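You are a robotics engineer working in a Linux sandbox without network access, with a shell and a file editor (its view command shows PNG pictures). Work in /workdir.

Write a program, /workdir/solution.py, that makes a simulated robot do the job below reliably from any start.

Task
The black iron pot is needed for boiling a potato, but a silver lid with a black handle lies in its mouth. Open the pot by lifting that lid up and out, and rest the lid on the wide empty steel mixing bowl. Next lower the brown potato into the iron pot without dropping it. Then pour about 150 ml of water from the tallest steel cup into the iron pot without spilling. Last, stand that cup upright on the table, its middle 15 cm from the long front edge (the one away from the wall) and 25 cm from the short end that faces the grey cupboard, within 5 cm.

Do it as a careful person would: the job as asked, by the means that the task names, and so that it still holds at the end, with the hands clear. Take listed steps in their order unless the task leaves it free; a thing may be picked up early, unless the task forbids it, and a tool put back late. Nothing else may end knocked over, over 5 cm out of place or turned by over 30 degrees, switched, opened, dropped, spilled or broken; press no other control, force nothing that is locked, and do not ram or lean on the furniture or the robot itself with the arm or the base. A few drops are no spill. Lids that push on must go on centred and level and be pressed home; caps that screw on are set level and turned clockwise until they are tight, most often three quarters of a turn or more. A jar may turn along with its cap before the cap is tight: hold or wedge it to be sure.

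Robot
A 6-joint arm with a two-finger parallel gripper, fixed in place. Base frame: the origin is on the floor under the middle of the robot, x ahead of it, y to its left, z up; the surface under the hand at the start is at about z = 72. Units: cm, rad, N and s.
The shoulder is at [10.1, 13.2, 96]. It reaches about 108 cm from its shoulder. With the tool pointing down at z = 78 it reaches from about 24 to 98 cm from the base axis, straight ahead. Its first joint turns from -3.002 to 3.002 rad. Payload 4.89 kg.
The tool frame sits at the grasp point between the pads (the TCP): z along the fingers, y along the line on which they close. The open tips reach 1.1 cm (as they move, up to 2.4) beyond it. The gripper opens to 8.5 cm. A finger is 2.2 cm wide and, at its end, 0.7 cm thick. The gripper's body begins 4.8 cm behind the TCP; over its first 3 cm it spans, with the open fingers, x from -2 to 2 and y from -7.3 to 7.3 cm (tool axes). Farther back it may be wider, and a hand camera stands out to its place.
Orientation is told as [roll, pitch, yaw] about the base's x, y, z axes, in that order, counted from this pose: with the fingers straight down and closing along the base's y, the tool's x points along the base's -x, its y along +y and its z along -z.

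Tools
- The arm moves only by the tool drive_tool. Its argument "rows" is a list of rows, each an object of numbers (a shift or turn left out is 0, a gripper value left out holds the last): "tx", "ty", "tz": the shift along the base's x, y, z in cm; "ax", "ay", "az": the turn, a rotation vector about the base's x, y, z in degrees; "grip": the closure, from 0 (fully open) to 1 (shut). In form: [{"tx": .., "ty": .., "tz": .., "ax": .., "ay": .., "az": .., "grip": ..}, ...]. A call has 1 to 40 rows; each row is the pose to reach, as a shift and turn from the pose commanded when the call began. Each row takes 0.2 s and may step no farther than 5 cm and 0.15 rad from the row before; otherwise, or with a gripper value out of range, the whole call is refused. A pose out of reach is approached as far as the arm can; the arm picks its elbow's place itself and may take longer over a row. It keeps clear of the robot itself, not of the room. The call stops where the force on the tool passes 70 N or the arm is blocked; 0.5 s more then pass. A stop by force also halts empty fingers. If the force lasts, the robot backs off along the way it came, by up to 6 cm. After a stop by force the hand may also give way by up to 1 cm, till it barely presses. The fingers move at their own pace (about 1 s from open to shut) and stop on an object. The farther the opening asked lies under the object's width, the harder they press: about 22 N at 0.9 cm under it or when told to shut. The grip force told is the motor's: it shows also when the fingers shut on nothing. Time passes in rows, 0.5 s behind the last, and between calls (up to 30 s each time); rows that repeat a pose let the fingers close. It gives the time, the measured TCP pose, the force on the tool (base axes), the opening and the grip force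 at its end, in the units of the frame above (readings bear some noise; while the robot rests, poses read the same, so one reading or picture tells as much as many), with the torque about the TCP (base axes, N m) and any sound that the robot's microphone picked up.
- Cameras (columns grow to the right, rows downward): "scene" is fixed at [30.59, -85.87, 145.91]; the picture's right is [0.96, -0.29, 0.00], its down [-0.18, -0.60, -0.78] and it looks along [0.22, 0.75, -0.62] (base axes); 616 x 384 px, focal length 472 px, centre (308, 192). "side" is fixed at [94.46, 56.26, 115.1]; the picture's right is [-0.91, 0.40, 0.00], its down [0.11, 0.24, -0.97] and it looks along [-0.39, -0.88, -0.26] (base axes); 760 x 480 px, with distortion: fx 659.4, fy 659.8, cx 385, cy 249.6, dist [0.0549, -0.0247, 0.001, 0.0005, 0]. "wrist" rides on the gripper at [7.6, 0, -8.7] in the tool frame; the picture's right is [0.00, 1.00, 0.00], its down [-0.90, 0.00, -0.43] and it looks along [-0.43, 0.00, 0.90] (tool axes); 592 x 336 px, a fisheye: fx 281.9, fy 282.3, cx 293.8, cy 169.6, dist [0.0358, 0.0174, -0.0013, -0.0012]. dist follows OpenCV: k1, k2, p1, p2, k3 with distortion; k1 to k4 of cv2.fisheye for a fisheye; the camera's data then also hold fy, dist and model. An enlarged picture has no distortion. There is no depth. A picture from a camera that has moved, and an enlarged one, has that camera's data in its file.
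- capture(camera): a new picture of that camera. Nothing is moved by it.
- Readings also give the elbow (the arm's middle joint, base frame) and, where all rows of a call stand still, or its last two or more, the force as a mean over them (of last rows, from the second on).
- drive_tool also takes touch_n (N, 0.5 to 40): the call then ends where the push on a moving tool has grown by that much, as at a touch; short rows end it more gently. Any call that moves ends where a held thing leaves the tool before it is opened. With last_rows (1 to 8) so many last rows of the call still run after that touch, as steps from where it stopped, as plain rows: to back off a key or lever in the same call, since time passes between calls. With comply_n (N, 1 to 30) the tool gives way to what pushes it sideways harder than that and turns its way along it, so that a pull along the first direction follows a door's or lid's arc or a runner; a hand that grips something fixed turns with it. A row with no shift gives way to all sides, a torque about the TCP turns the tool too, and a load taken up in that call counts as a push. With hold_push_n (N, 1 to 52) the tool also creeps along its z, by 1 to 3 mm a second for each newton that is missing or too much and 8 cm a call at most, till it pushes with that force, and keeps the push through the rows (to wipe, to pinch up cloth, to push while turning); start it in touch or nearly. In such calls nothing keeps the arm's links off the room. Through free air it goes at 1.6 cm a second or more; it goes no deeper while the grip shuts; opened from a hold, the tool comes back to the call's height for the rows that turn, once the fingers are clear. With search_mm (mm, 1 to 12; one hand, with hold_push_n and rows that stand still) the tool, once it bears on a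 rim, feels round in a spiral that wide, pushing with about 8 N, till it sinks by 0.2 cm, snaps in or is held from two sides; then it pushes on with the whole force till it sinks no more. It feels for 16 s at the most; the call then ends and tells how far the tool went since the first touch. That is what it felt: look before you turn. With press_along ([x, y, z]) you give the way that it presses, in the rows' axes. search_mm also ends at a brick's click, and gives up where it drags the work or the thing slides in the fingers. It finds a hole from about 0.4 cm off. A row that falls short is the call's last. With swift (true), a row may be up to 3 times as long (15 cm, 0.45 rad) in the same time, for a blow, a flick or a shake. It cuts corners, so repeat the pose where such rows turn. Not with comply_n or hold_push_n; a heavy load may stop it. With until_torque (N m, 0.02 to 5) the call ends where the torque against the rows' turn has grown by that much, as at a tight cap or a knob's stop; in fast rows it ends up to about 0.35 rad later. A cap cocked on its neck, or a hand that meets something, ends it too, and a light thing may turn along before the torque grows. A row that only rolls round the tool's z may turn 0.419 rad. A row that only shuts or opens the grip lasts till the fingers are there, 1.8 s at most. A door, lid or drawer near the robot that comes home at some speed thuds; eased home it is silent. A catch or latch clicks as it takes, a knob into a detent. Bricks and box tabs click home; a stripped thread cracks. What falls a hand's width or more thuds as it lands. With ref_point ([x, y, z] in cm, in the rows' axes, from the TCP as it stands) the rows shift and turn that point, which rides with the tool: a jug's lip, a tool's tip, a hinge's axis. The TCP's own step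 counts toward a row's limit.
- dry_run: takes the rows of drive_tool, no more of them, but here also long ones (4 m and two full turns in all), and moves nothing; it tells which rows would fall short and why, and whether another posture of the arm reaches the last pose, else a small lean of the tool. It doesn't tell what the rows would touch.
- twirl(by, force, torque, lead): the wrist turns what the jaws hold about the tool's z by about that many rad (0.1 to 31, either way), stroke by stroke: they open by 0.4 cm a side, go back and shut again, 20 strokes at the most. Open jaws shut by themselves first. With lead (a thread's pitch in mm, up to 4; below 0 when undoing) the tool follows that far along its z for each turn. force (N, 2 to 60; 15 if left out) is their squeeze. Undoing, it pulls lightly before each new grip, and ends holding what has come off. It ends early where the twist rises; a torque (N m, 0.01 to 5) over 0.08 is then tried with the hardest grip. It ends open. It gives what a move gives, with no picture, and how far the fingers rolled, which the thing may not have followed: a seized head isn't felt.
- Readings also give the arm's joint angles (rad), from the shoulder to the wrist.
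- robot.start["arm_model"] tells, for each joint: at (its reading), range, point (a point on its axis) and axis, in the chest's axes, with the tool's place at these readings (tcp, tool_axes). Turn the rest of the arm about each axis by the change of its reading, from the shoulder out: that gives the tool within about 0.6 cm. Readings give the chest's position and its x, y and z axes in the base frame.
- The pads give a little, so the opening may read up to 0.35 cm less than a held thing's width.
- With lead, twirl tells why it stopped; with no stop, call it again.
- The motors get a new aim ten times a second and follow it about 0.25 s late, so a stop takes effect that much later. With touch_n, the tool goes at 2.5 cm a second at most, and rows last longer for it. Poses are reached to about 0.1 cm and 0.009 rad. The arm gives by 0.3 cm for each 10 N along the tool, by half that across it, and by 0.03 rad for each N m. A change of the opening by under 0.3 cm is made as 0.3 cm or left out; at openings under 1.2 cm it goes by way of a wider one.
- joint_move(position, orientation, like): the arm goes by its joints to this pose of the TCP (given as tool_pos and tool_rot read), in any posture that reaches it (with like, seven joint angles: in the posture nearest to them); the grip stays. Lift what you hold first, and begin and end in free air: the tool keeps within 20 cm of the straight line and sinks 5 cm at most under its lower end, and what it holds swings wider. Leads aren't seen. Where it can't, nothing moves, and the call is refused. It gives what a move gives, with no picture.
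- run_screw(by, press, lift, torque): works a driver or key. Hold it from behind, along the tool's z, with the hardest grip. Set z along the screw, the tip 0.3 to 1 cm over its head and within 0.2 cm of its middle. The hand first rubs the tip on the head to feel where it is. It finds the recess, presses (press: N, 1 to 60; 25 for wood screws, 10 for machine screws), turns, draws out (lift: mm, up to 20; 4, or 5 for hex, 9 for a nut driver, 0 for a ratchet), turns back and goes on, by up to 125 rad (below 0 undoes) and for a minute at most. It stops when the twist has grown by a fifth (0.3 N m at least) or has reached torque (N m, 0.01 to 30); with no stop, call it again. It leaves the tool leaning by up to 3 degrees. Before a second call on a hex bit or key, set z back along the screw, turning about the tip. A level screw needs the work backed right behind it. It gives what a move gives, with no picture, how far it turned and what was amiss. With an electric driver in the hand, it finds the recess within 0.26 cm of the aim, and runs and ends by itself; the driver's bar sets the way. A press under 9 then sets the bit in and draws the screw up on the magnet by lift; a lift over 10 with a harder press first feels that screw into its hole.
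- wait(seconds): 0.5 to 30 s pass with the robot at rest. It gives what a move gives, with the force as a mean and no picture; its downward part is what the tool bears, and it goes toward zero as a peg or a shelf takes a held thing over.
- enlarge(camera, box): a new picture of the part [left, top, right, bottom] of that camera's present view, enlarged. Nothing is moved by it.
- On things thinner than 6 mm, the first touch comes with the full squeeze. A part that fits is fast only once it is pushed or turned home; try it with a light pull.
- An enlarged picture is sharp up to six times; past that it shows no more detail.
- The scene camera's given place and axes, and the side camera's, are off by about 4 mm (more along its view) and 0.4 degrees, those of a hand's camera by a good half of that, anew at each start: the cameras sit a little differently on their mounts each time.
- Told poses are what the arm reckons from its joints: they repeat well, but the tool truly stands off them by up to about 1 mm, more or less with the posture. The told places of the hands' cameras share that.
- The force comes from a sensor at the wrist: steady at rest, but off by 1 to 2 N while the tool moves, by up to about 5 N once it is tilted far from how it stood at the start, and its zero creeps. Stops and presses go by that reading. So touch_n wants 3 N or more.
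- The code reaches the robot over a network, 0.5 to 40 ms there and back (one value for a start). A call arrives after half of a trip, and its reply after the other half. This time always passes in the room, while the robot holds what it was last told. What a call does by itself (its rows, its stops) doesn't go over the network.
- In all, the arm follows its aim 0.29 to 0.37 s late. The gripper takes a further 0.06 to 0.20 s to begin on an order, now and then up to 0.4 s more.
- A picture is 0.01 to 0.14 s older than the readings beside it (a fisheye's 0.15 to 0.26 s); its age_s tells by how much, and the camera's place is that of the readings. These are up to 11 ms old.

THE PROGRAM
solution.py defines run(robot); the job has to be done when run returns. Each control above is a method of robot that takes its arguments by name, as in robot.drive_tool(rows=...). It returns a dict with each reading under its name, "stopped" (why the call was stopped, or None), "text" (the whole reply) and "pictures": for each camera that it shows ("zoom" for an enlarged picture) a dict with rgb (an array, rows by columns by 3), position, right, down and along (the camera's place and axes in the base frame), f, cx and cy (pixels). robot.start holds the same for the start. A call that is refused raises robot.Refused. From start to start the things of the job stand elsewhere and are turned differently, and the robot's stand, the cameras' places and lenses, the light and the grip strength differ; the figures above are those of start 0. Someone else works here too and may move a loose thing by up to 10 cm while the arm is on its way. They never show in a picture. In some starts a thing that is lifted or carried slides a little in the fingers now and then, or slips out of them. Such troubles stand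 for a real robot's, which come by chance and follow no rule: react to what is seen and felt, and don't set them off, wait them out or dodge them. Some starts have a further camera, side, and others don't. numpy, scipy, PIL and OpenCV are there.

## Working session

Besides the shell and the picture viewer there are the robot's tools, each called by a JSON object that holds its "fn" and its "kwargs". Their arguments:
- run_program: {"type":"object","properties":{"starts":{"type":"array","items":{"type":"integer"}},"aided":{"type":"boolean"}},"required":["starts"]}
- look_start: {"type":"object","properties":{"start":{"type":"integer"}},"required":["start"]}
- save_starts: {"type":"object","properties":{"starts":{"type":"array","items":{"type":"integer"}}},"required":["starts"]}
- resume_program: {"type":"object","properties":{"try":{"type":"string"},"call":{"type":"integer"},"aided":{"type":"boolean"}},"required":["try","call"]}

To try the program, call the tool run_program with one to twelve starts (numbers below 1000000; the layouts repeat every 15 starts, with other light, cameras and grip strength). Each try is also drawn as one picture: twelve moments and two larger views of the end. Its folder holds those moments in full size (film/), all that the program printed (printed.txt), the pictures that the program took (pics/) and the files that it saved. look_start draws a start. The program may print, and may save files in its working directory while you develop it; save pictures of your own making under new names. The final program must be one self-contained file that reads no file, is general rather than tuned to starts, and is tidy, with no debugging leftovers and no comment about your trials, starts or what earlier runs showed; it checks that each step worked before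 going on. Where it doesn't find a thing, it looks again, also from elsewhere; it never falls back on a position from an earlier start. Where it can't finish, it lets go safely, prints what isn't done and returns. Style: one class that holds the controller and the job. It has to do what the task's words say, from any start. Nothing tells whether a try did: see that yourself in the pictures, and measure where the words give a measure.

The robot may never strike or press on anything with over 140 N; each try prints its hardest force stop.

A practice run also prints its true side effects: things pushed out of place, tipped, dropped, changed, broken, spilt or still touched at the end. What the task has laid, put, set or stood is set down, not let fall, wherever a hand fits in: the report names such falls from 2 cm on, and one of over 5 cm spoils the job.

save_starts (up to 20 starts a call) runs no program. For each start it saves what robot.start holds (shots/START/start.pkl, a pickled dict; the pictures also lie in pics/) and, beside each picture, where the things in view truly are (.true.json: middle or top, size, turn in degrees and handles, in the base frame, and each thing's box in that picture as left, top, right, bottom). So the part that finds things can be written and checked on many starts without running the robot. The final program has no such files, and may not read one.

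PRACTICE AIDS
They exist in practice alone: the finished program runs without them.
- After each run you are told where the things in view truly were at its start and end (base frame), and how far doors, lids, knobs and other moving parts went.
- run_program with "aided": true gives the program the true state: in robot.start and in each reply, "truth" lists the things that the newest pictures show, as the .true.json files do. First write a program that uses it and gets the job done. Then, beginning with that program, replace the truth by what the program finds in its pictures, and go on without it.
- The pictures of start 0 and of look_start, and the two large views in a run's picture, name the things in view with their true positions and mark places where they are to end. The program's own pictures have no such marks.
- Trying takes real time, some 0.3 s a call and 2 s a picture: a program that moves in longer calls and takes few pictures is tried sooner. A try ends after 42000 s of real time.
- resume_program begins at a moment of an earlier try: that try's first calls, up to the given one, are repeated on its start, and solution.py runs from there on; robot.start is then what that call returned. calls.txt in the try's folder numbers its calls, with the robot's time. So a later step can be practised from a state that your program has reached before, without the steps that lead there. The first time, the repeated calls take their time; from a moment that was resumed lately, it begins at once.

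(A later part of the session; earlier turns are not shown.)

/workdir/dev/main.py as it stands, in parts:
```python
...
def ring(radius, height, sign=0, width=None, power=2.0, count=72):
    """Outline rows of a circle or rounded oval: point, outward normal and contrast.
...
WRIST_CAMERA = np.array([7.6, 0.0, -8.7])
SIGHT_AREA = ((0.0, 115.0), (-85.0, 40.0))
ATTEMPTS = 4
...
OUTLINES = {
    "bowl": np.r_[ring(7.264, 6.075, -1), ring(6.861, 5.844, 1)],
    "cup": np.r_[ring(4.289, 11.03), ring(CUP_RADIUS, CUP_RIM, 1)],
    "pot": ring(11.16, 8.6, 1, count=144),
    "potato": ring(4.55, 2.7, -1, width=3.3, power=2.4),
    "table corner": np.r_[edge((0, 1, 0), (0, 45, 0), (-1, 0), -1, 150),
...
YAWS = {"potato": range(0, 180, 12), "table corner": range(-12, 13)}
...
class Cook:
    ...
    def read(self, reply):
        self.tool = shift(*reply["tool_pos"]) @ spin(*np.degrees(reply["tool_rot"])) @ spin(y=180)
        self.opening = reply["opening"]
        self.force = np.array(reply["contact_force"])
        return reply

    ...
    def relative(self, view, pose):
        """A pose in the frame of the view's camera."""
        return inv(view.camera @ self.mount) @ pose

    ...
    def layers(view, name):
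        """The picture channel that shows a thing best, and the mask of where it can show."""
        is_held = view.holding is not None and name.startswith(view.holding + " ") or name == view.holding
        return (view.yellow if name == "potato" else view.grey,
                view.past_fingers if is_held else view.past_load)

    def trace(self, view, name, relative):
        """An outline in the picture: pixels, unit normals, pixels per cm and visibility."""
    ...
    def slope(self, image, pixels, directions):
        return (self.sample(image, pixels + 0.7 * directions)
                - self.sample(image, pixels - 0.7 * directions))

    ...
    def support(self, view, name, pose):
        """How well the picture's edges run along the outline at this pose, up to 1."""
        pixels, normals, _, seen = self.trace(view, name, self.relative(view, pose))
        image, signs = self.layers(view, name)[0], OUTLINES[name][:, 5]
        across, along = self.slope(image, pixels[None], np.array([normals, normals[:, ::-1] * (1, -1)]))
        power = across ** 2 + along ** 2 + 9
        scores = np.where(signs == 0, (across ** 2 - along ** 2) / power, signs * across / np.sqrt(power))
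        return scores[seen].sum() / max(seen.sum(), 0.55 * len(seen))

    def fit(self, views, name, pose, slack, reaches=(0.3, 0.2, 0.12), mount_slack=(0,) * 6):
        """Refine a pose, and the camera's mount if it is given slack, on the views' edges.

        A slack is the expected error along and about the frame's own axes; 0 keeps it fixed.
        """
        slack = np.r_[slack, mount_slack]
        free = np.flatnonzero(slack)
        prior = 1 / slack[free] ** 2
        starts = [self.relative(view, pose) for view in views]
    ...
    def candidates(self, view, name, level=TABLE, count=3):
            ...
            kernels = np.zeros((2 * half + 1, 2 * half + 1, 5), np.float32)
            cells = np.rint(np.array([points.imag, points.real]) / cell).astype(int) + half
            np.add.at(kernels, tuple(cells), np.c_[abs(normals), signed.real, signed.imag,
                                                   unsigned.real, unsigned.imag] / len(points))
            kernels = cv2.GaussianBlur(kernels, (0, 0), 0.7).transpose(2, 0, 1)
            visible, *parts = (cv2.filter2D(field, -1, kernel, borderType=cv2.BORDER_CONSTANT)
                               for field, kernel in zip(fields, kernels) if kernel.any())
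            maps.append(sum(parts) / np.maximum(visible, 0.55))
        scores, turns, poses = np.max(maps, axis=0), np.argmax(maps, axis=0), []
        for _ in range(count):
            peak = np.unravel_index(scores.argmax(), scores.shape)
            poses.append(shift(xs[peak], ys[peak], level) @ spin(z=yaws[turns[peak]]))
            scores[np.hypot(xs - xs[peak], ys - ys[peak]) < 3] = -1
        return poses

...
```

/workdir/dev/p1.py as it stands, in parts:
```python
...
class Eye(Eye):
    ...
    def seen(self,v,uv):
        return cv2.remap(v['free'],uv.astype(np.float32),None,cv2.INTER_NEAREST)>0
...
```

View /workdir/pics/m.png

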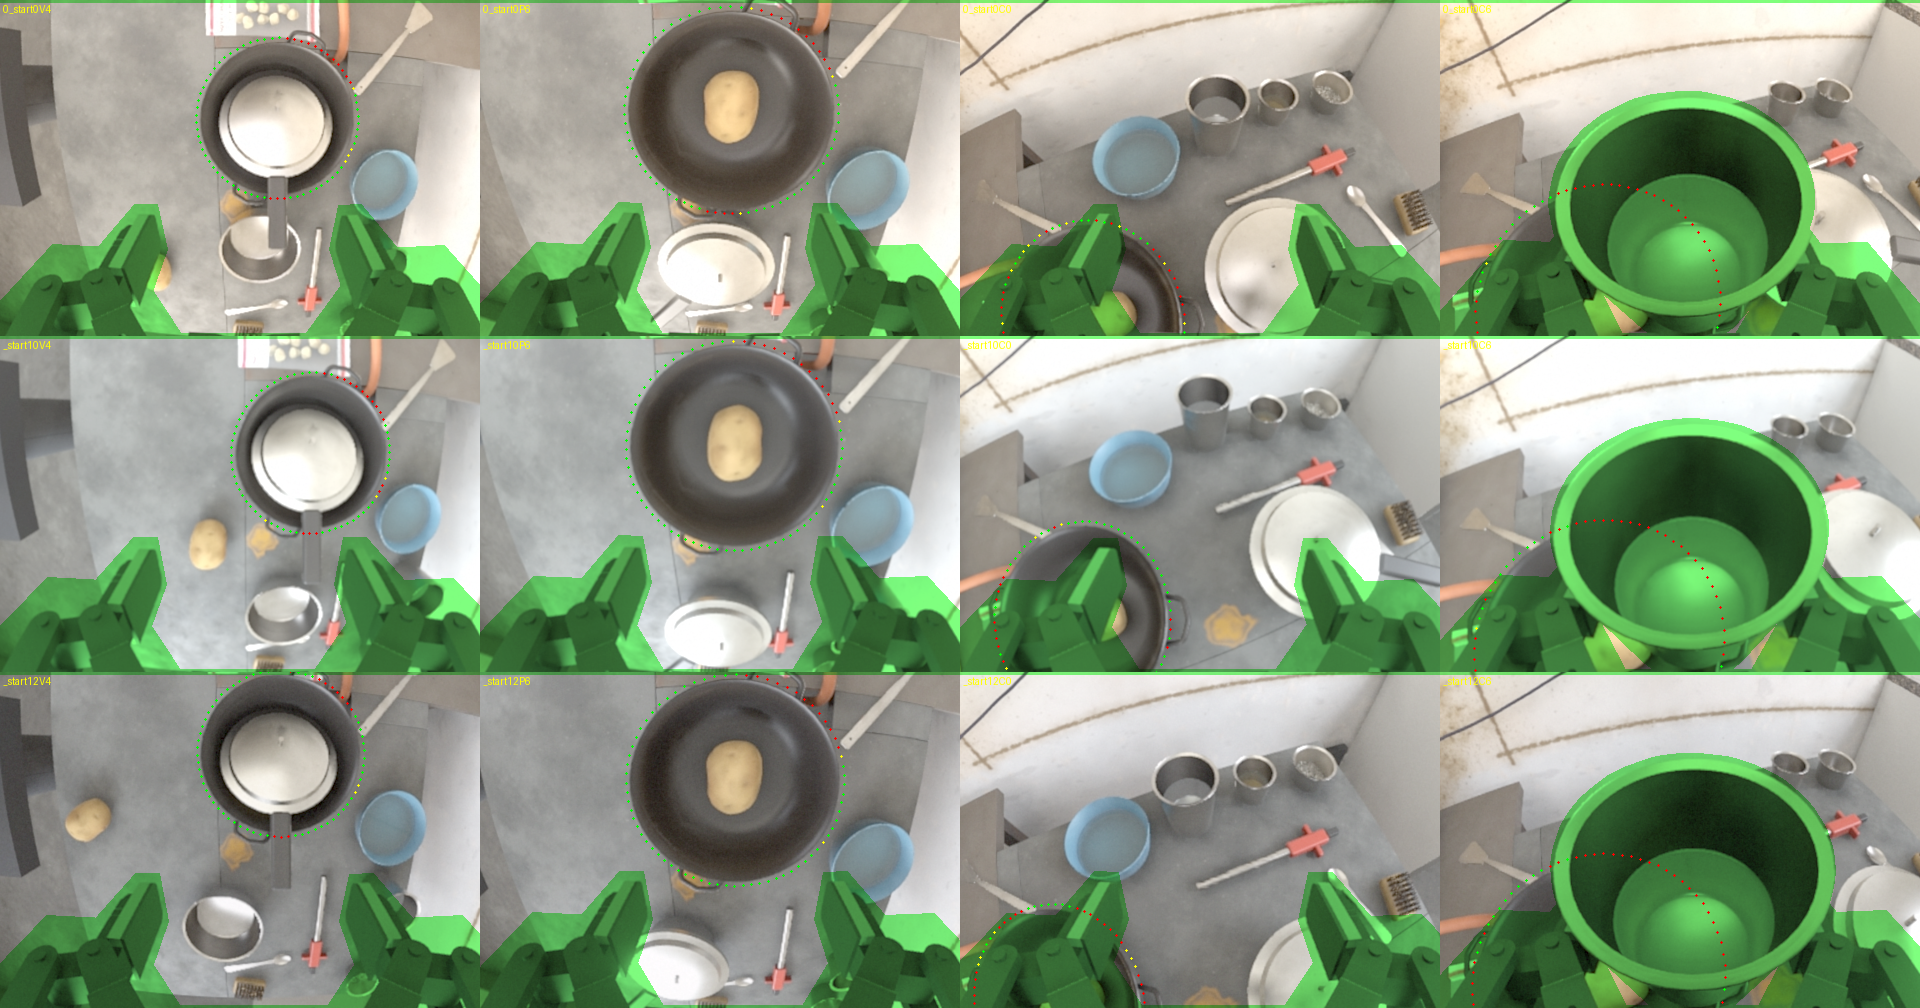

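```bash
cd /workdir; python3 - <<'EOF'
s=open('dev/main.py').read()
s=s.replace('"cup": np.r_[ring(4.289, 11.03), ring','"cup": np.r_[ring(4.289, 11.03, -1), ring')
s=s.replace('''        scores, turns, poses = np.max(maps, axis=0), np.argmax(maps, axis=0), []
''','''        scores, turns, poses = np.max(maps, axis=0), np.argmax(maps, axis=0), []
        scores[(xs < xs.min() + 12) | (xs > xs.max() - 12) | (ys < ys.min() + 12) | (ys > ys.max() - 12)] = -1
''')
s=s.replace('SIGHT_AREA = ((0.0, 115.0), (-85.0, 40.0))','SIGHT_AREA = ((0.0, 115.0), (-88.0, 32.0))')
s=s.replace('''        pixels, normals, _, seen = self.trace(view, name, self.relative(view, pose))
        image, signs = self.layers(view, name)[0], OUTLINES[name][:, 5]
        across, along = self.slope(image, pixels[None], np.array([normals, normals[:, ::-1] * (1, -1)]))
        power = across ** 2 + along ** 2 + 9
''','''        pixels, normals, _, seen = self.trace(view, name, self.relative(view, pose))
        image, signs = self.layers(view, name)[0], OUTLINES[name][:, 5]
        across, along = self.slope(image, pixels[None], np.array([normals, normals[:, ::-1] * (1, -1)]))
        power = across ** 2 + along ** 2 + 9
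''')
open('dev/main.py','w').write(s)
EOF
python3 dev/u2.py new cup pot; python3 dev/u2.py old cup pot bowl
```

```text
('pot', 'V1') ok 3 sup 0.56/0.57 err 0.46/2.45 ang 0.0 t 0.2 bias [-0.5  -0.39  0.  ] | FALSE 4 max 0.49 at [64.77 12.86 72.  ] _start14 ang 0
('pot', 'V2') ok 7 sup 0.69/0.75 err 0.68/0.84 ang 0.0 t 0.2 bias [-0.33 -0.26  0.  ]
('pot', 'V3')  | FALSE 7 max 0.54 at [ 86.44 -15.8   72.  ] 0_start2 ang 0
('pot', 'V4') ok 7 sup 0.61/0.69 err 0.11/0.49 ang 0.0 t 0.2 bias [-0.04 -0.04  0.  ]
('pot', 'L2') ok 7 sup 0.74/0.84 err 0.09/0.11 ang 0.0 t 0.2 bias [ 0.   -0.03  0.  ]
('pot', 'P0') ok 7 sup 0.70/0.84 err 0.15/0.28 ang 0.0 t 0.2 bias [0.1  0.12 0.  ]
('pot', 'P5') ok 7 sup 0.78/0.84 err 0.35/0.43 ang 0.0 t 0.2 bias [-0.07 -0.35  0.  ]
('pot', 'P6') ok 7 sup 0.55/0.63 err 0.10/0.36 ang 0.0 t 0.2 bias [-0.03 -0.12  0.  ]
('pot', 'C0') ok 3 sup 0.44/0.51 err 0.17/1.19 ang 0.0 t 0.2 bias [-0.29 -0.19  0.  ] | FALSE 4 max 0.61 at [ 51.76 -62.45  72.  ] 0_start2 ang 0
('pot', 'C6')  | FALSE 7 max 0.53 at [85.44 10.01 72.  ] _start10 ang 0
('cup', 'V1')  | FALSE 7 max 0.45 at [ 79.56 -21.9   72.  ] 0_start6 ang 0
('cup', 'V2') ok 7 sup 0.33/0.87 err 0.08/0.24 ang 0.0 t 0.2 bias [-0.05 -0.02  0.  ]
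('cup', 'V3') ok 7 sup 0.54/0.83 err 0.13/0.19 ang 0.0 t 0.2 bias [-0.04 -0.01  0.  ]
('cup', 'V4') ok 2 sup 0.35/0.35 err 0.23/0.23 ang 0.0 t 0.2 bias [ 0.17 -0.08  0.  ] | FALSE 5 max 0.36 at [ 40.39 -27.73  72.  ] 0_start6 ang 0
('cup', 'P0') ok 1 sup 0.64/0.64 err 0.08/0.08 ang 0.0 t 0.2 bias [-0.01  0.08  0.  ] | FALSE 6 max 0.41 at [ 56.87 -49.51  72.  ] 0_start8 ang 0
('cup', 'P6')  | FALSE 7 max 0.34 at [75.6   4.04 72.  ] _start12 ang 0
('cup', 'C0') ok 6 sup 0.61/0.70 err 0.10/0.25 ang 0.0 t 0.2 bias [-0.07 -0.01  0.  ] | FALSE 1 max 0.30 at [ 54.23 -46.08  72.  ] _start10 ang 0
('cup', 'C1') ok 7 sup 0.99/0.99 err 0.06/0.16 ang 0.0 t 0.2 bias [-0.02 -0.02  0.  ]
('cup', 'C2') ok 7 sup 0.39/0.59 err 0.08/0.19 ang 0.0 t 0.2 bias [-0.01 -0.02  0.  ]
('cup', 'C3') ok 7 sup 0.52/0.66 err 0.08/0.17 ang 0.0 t 0.2 bias [-0.01 -0.03  0.  ]
('cup', 'C8') ok 7 sup 0.98/0.98 err 0.07/0.14 ang 0.0 t 0.2 bias [-0.02 -0.02  0.  ]
('bowl', 'V1') ok 25 sup 0.72/0.84 err 0.40/0.87 ang 0.0 t 0.2 bias [-0.28 -0.05  0.  ]
('bowl', 'V2') ok 22 sup 0.59/0.90 err 0.37/0.91 ang 0.0 t 0.2 bias [0.28 0.09 0.  ] | FALSE 3 max 0.26 at [ 57.59 -16.69  72.  ] 7_start5 ang 0
('bowl', 'V3') ok 25 sup 0.74/0.95 err 0.26/0.53 ang 0.0 t 0.2 bias [-0.06 -0.07  0.  ]
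('bowl', 'V4') ok 25 sup 0.58/0.73 err 0.32/0.84 ang 0.0 t 0.2 bias [-0.04  0.25  0.  ]
('bowl', 'L0') ok 25 sup 0.46/0.74 err 0.32/0.65 ang 0.0 t 0.2 bias [0.12 0.07 0.  ]
('bowl', 'L6') ok 25 sup 0.39/0.86 err 0.32/1.50 ang 0.0 t 0.2 bias [-0.22 -0.02  0.  ]
('bowl', 'L7') ok 25 sup 0.23/0.34 err 0.17/0.57 ang 0.0 t 0.2 bias [0.07 0.01 0.  ]
('bowl', 'P0') ok 15 sup 0.24/0.32 err 1.05/1.85 ang 0.0 t 0.2 bias [ 0.88 -0.3   0.  ] | FALSE 10 max 0.33 at [ 85.64 -18.75  72.  ] _start17 ang 0
('pot', 'V1') ok 15 sup 0.43/0.56 err 0.36/0.65 ang 0.0 t 0.3 bias [-0.12 -0.    0.  ] | FALSE 10 max 0.54 at [ 62.86 -39.81  72.  ] _start10 ang 0
('pot', 'V2') ok 25 sup 0.64/0.75 err 0.75/1.20 ang 0.0 t 0.2 bias [-0.15 -0.36  0.  ]
('pot', 'V3')  | FALSE 25 max 0.53 at [ 86.55 -15.71  72.  ] _start17 ang 0
('pot', 'V4') ok 25 sup 0.55/0.68 err 0.26/0.61 ang 0.0 t 0.2 bias [-0.03  0.17  0.  ]
('pot', 'L2') ok 25 sup 0.45/0.68 err 0.26/0.75 ang 0.0 t 0.2 bias [0.05 0.02 0.  ]
('pot', 'P0') ok 25 sup 0.73/0.89 err 0.28/0.76 ang 0.0 t 0.2 bias [0.01 0.13 0.  ]
('pot', 'P5') ok 25 sup 0.48/0.75 err 0.41/1.11 ang 0.0 t 0.2 bias [-0.09 -0.36  0.  ]
('pot', 'P6') ok 25 sup 0.50/0.67 err 0.29/0.63 ang 0.0 t 0.2 bias [-0.1  -0.02  0.  ]
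('pot', 'C0') ok 13 sup 0.40/0.45 err 0.31/1.59 ang 0.0 t 0.2 bias [-0.16  0.    0.  ] | FALSE 12 max 0.57 at [ 51.62 -61.94  72.  ] _start17 ang 0
('pot', 'C6')  | FALSE 25 max 0.54 at [84.42  8.7  72.  ] 7_start5 ang 0
('cup', 'V1')  | FALSE 25 max 0.43 at [ 79.47 -22.28  72.  ] _start21 ang 0
('cup', 'V2') ok 25 sup 0.45/0.82 err 0.37/0.95 ang 0.0 t 0.2 bias [0.15 0.07 0.  ]
('cup', 'V3') ok 25 sup 0.53/0.85 err 0.39/1.09 ang 0.0 t 0.2 bias [-0.17 -0.2   0.  ]
('cup', 'V4') ok 4 sup 0.32/0.36 err 0.31/0.46 ang 0.0 t 0.2 bias [0.03 0.12 0.  ] | FALSE 21 max 0.38 at [76.1   2.73 72.  ] rt777777 ang 0
('cup', 'P0') ok 2 sup 0.67/0.68 err 0.17/0.20 ang 0.0 t 0.2 bias [-0.02  0.02  0.  ] | FALSE 23 max 0.37 at [ 57.   -49.16  72.  ] _start12 ang 0
('cup', 'P6')  | FALSE 25 max 0.34 at [75.64  4.18 72.  ] _start17 ang 0
('cup', 'C0') ok 23 sup 0.56/0.70 err 0.41/0.76 ang 0.0 t 0.2 bias [-0.33  0.14  0.  ] | FALSE 2 max 0.32 at [ 61.77 -33.33  72.  ] _start25 ang 0
('cup', 'C1') ok 24 sup 0.92/0.99 err 0.21/0.62 ang 0.0 t 0.2 bias [ 0.16 -0.05  0.  ] | FALSE 1 max 0.44 at [ 84.7  -21.56  72.  ] 7_start0 ang 0
('cup', 'C2') ok 22 sup 0.40/0.56 err 0.17/0.39 ang 0.0 t 0.2 bias [-0.05  0.01  0.  ] | FALSE 3 max 0.36 at [ 81.7  -21.29  72.  ] tart1001 ang 0
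('cup', 'C3') ok 24 sup 0.21/0.61 err 0.22/0.46 ang 0.0 t 0.2 bias [0.07 0.   0.  ] | FALSE 1 max 0.27 at [ 81.16 -41.11  72.  ] _start17 ang 0
('cup', 'C8') ok 25 sup 0.47/0.97 err 0.26/0.58 ang 0.0 t 0.2 bias [ 0.   -0.13  0.  ]
```

```bash
cd /workdir; python3 - <<'EOF'
s=open('dev/main.py').read()
a=s.index('        pixels, normals, _, seen = self.trace(view, name, self.relative(view, pose))')
b=s.index('    def fit(')
s=s[:a]+'''        pixels, normals, scale, seen = self.trace(view, name, self.relative(view, pose))
        image, signs = self.layers(view, name)[0], OUTLINES[name][:, 5]
        across, along = self.slope(image, pixels[None], np.array([normals, normals[:, ::-1] * (1, -1)]))
        signs = np.where(signs == 0, np.sign(across), signs)
        aside = normals * np.maximum(3.0, scale * (1.0 if name in YAWS else 0.2))[:, None]
        flanks = self.slope(image, np.array([pixels - aside, pixels + aside]), normals)
        crest = np.maximum(signs * across - np.maximum(signs * flanks, 0).max(0), 0)
        scores = crest ** 2 / (crest ** 2 + 8 * along ** 2 + 6)
        return scores[seen].sum() / max(seen.sum(), 0.55 * len(seen))

'''+s[b:]
open('dev/main.py','w').write(s)
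EOF
python3 dev/u2.py new
```

```text
('bowl', 'V1') ok 7 sup 0.79/0.81 err 0.11/0.23 ang 0.0 t 0.2 bias [-0.08 -0.02  0.  ]
('bowl', 'V2') ok 6 sup 0.68/0.80 err 0.11/0.16 ang 0.0 t 0.2 bias [-0.03 -0.03  0.  ] | FALSE 1 max 0.12 at [66.57 -6.67 72.  ] 0_start6 ang 0
('bowl', 'V3') ok 7 sup 0.70/0.86 err 0.10/0.14 ang 0.0 t 0.2 bias [-0.03 -0.02  0.  ]
('bowl', 'V4') ok 7 sup 0.67/0.75 err 0.21/0.27 ang 0.0 t 0.2 bias [-0.08 -0.08  0.  ]
('bowl', 'L0') ok 7 sup 0.67/0.73 err 0.10/0.23 ang 0.0 t 0.2 bias [-0.01  0.    0.  ]
('bowl', 'L6') ok 7 sup 0.75/0.81 err 0.13/0.27 ang 0.0 t 0.2 bias [-0.05 -0.06  0.  ]
('bowl', 'L7') ok 7 sup 0.31/0.32 err 0.07/0.14 ang 0.0 t 0.2 bias [-0.02 -0.04  0.  ]
('bowl', 'P0') ok 4 sup 0.23/0.26 err 0.64/1.06 ang 0.0 t 0.2 bias [ 0.51 -0.39  0.  ] | FALSE 3 max 0.32 at [ 85.63 -18.8   72.  ] _start14 ang 0
('pot', 'V1') ok 5 sup 0.27/0.36 err 0.13/0.46 ang 0.0 t 0.2 bias [0.16 0.09 0.  ] | FALSE 2 max 0.18 at [ 13.75 -16.97  72.  ] 0_start8 ang 0
('pot', 'V2') ok 7 sup 0.29/0.42 err 0.68/0.84 ang 0.0 t 0.2 bias [-0.33 -0.26  0.  ]
('pot', 'V3')  | FALSE 7 max 0.22 at [ 51.74 -65.98  72.  ] 0_start2 ang 0
('pot', 'V4') ok 7 sup 0.34/0.60 err 0.11/0.49 ang 0.0 t 0.2 bias [-0.04 -0.04  0.  ]
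('pot', 'L2') ok 7 sup 0.65/0.74 err 0.09/0.11 ang 0.0 t 0.2 bias [ 0.   -0.03  0.  ]
('pot', 'P0') ok 7 sup 0.52/0.66 err 0.15/0.28 ang 0.0 t 0.2 bias [0.1  0.12 0.  ]
('pot', 'P5') ok 7 sup 0.43/0.44 err 0.35/0.43 ang 0.0 t 0.2 bias [-0.07 -0.35  0.  ]
('pot', 'P6') ok 7 sup 0.43/0.64 err 0.10/0.36 ang 0.0 t 0.2 bias [-0.03 -0.12  0.  ]
('pot', 'C0') ok 4 sup 0.30/0.44 err 0.18/1.19 ang 0.0 t 0.2 bias [-0.17 -0.12  0.  ] | FALSE 3 max 0.21 at [ 51.59 -78.4   72.  ] _start12 ang 0
('pot', 'C6')  | FALSE 7 max 0.18 at [ 72.22 -37.2   72.  ] _start10 ang 0
('cup', 'V1')  | FALSE 7 max 0.27 at [ 57.81 -35.68  72.  ] _start10 ang 0
('cup', 'V2') ok 7 sup 0.49/0.77 err 0.08/0.24 ang 0.0 t 0.2 bias [-0.05 -0.02  0.  ]
('cup', 'V3') ok 7 sup 0.54/0.78 err 0.13/0.19 ang 0.0 t 0.2 bias [-0.04 -0.01  0.  ]
('cup', 'V4') ok 2 sup 0.32/0.34 err 0.20/0.23 ang 0.0 t 0.2 bias [-0.02 -0.14  0.  ] | FALSE 5 max 0.36 at [ 56.03 -24.24  72.  ] 0_start8 ang 0
('cup', 'P0') ok 1 sup 0.56/0.56 err 0.08/0.08 ang 0.0 t 0.2 bias [-0.01  0.08  0.  ] | FALSE 6 max 0.26 at [ 78.16 -19.91  72.  ] 0_start8 ang 0
('cup', 'P6')  | FALSE 7 max 0.28 at [ 81.49 -13.05  72.  ] 0_start6 ang 0
('cup', 'C0') ok 6 sup 0.58/0.67 err 0.10/0.25 ang 0.0 t 0.2 bias [-0.07 -0.01  0.  ] | FALSE 1 max 0.26 at [ 42.35 -48.48  72.  ] _start10 ang 0
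('cup', 'C1') ok 7 sup 0.89/0.91 err 0.06/0.16 ang 0.0 t 0.2 bias [-0.02 -0.02  0.  ]
('cup', 'C2') ok 7 sup 0.54/0.62 err 0.08/0.19 ang 0.0 t 0.2 bias [-0.01 -0.02  0.  ]
('cup', 'C3') ok 7 sup 0.67/0.73 err 0.08/0.17 ang 0.0 t 0.2 bias [-0.01 -0.03  0.  ]
('cup', 'C8') ok 7 sup 0.87/0.89 err 0.07/0.14 ang 0.0 t 0.2 bias [-0.02 -0.02  0.  ]
('potato', 'V1') ok 7 sup 0.71/0.88 err 0.23/0.32 ang 15.1 t 0.6 bias [-0.06 -0.15  0.  ]
('potato', 'V2')  | FALSE 7 max 0.45 at [ 89.04 -42.43  72.  ] 0_start6 ang 76
('potato', 'V3') ok 4 sup 0.80/0.85 err 0.23/0.35 ang 10.1 t 0.6 bias [ 0.09 -0.12  0.  ] | FALSE 3 max 0.41 at [ 87.5  -53.59  72.  ] 0_start8 ang 54
('potato', 'V4') ok 6 sup 0.48/0.72 err 0.26/0.79 ang 19.2 t 0.6 bias [-0.21 -0.21  0.  ] | FALSE 1 max 0.62 at [ 43.27 -31.53  72.  ] 0_start2 ang 63
('potato', 'P0') ok 7 sup 0.77/0.89 err 0.24/0.29 ang 14.5 t 0.6 bias [-0.05 -0.13  0.  ]
('potato', 'P1') ok 7 sup 0.88/0.91 err 0.22/0.30 ang 8.2 t 0.6 bias [-0.03 -0.09  0.  ]
('potato', 'P2') ok 7 sup 0.68/0.79 err 0.22/0.87 ang 7.5 t 0.6 bias [ 0.05 -0.3   0.  ]
('potato', 'P6') ok 7 sup 0.86/0.89 err 0.16/0.44 ang 7.9 t 0.6 bias [-0.04 -0.13 -0.4 ]
('table corner', 'V1') ok 7 sup 0.86/0.87 err 0.62/0.68 ang 0.3 t 1.3 bias [-0.26 -0.53  0.  ]
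('table corner', 'V3') ok 7 sup 0.71/0.80 err 0.63/0.82 ang 0.2 t 1.3 bias [-0.28 -0.54  0.  ]
('table corner', 'V4') ok 3 sup 0.62/0.63 err 0.84/1.00 ang 0.5 t 1.3 bias [-0.25 -0.78  0.  ] | FALSE 4 max 0.59 at [54.36  7.79 72.  ] _start10 ang 5
('table corner', 'P0') ok 5 sup 0.84/0.86 err 0.53/0.61 ang 0.3 t 1.2 bias [-0.17 -0.51  0.  ] | FALSE 2 max 0.85 at [ 26.   -61.08  72.  ] 0_start6 ang 0
('lid', 'V1')  | FALSE 7 max 0.47 at [ 64.74 -37.25  72.44] _start10 ang 73
('lid', 'V2') ok 7 sup 0.57/0.64 err 0.13/0.22 ang 1.0 t 0.7 bias [-0.03 -0.08 -0.03]
('lid', 'V4') ok 7 sup 0.70/0.75 err 0.18/0.27 ang 1.5 t 0.7 bias [-0.04 -0.07  0.08]
('lid', 'L1') ok 7 sup 0.76/0.79 err 0.13/0.18 ang 0.9 t 0.7 bias [-0.01 -0.08 -0.03]
('lid', 'L2') ok 7 sup 0.68/0.71 err 0.10/0.13 ang 0.5 t 0.6 bias [-0.   -0.07 -0.01]
('lid', 'L3') ok 7 sup 0.64/0.67 err 0.08/0.11 ang 0.6 t 0.7 bias [-0.   -0.04 -0.03]
('lid', 'L9') ok 7 sup 0.80/0.81 err 0.10/0.15 ang 0.7 t 0.7 bias [0.01 0.01 0.02]
('lid', 'P0') ok 7 sup 0.73/0.78 err 0.14/0.23 ang 1.2 t 0.7 bias [ 0.01 -0.03 -0.  ]
('lid', 'P6') ok 2 sup 0.75/0.77 err 0.42/0.56 ang 3.0 t 0.6 bias [-0.11  0.19  0.29] | FALSE 5 max 0.65 at [ 58.69 -35.88  78.36] _start14 ang 123
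```

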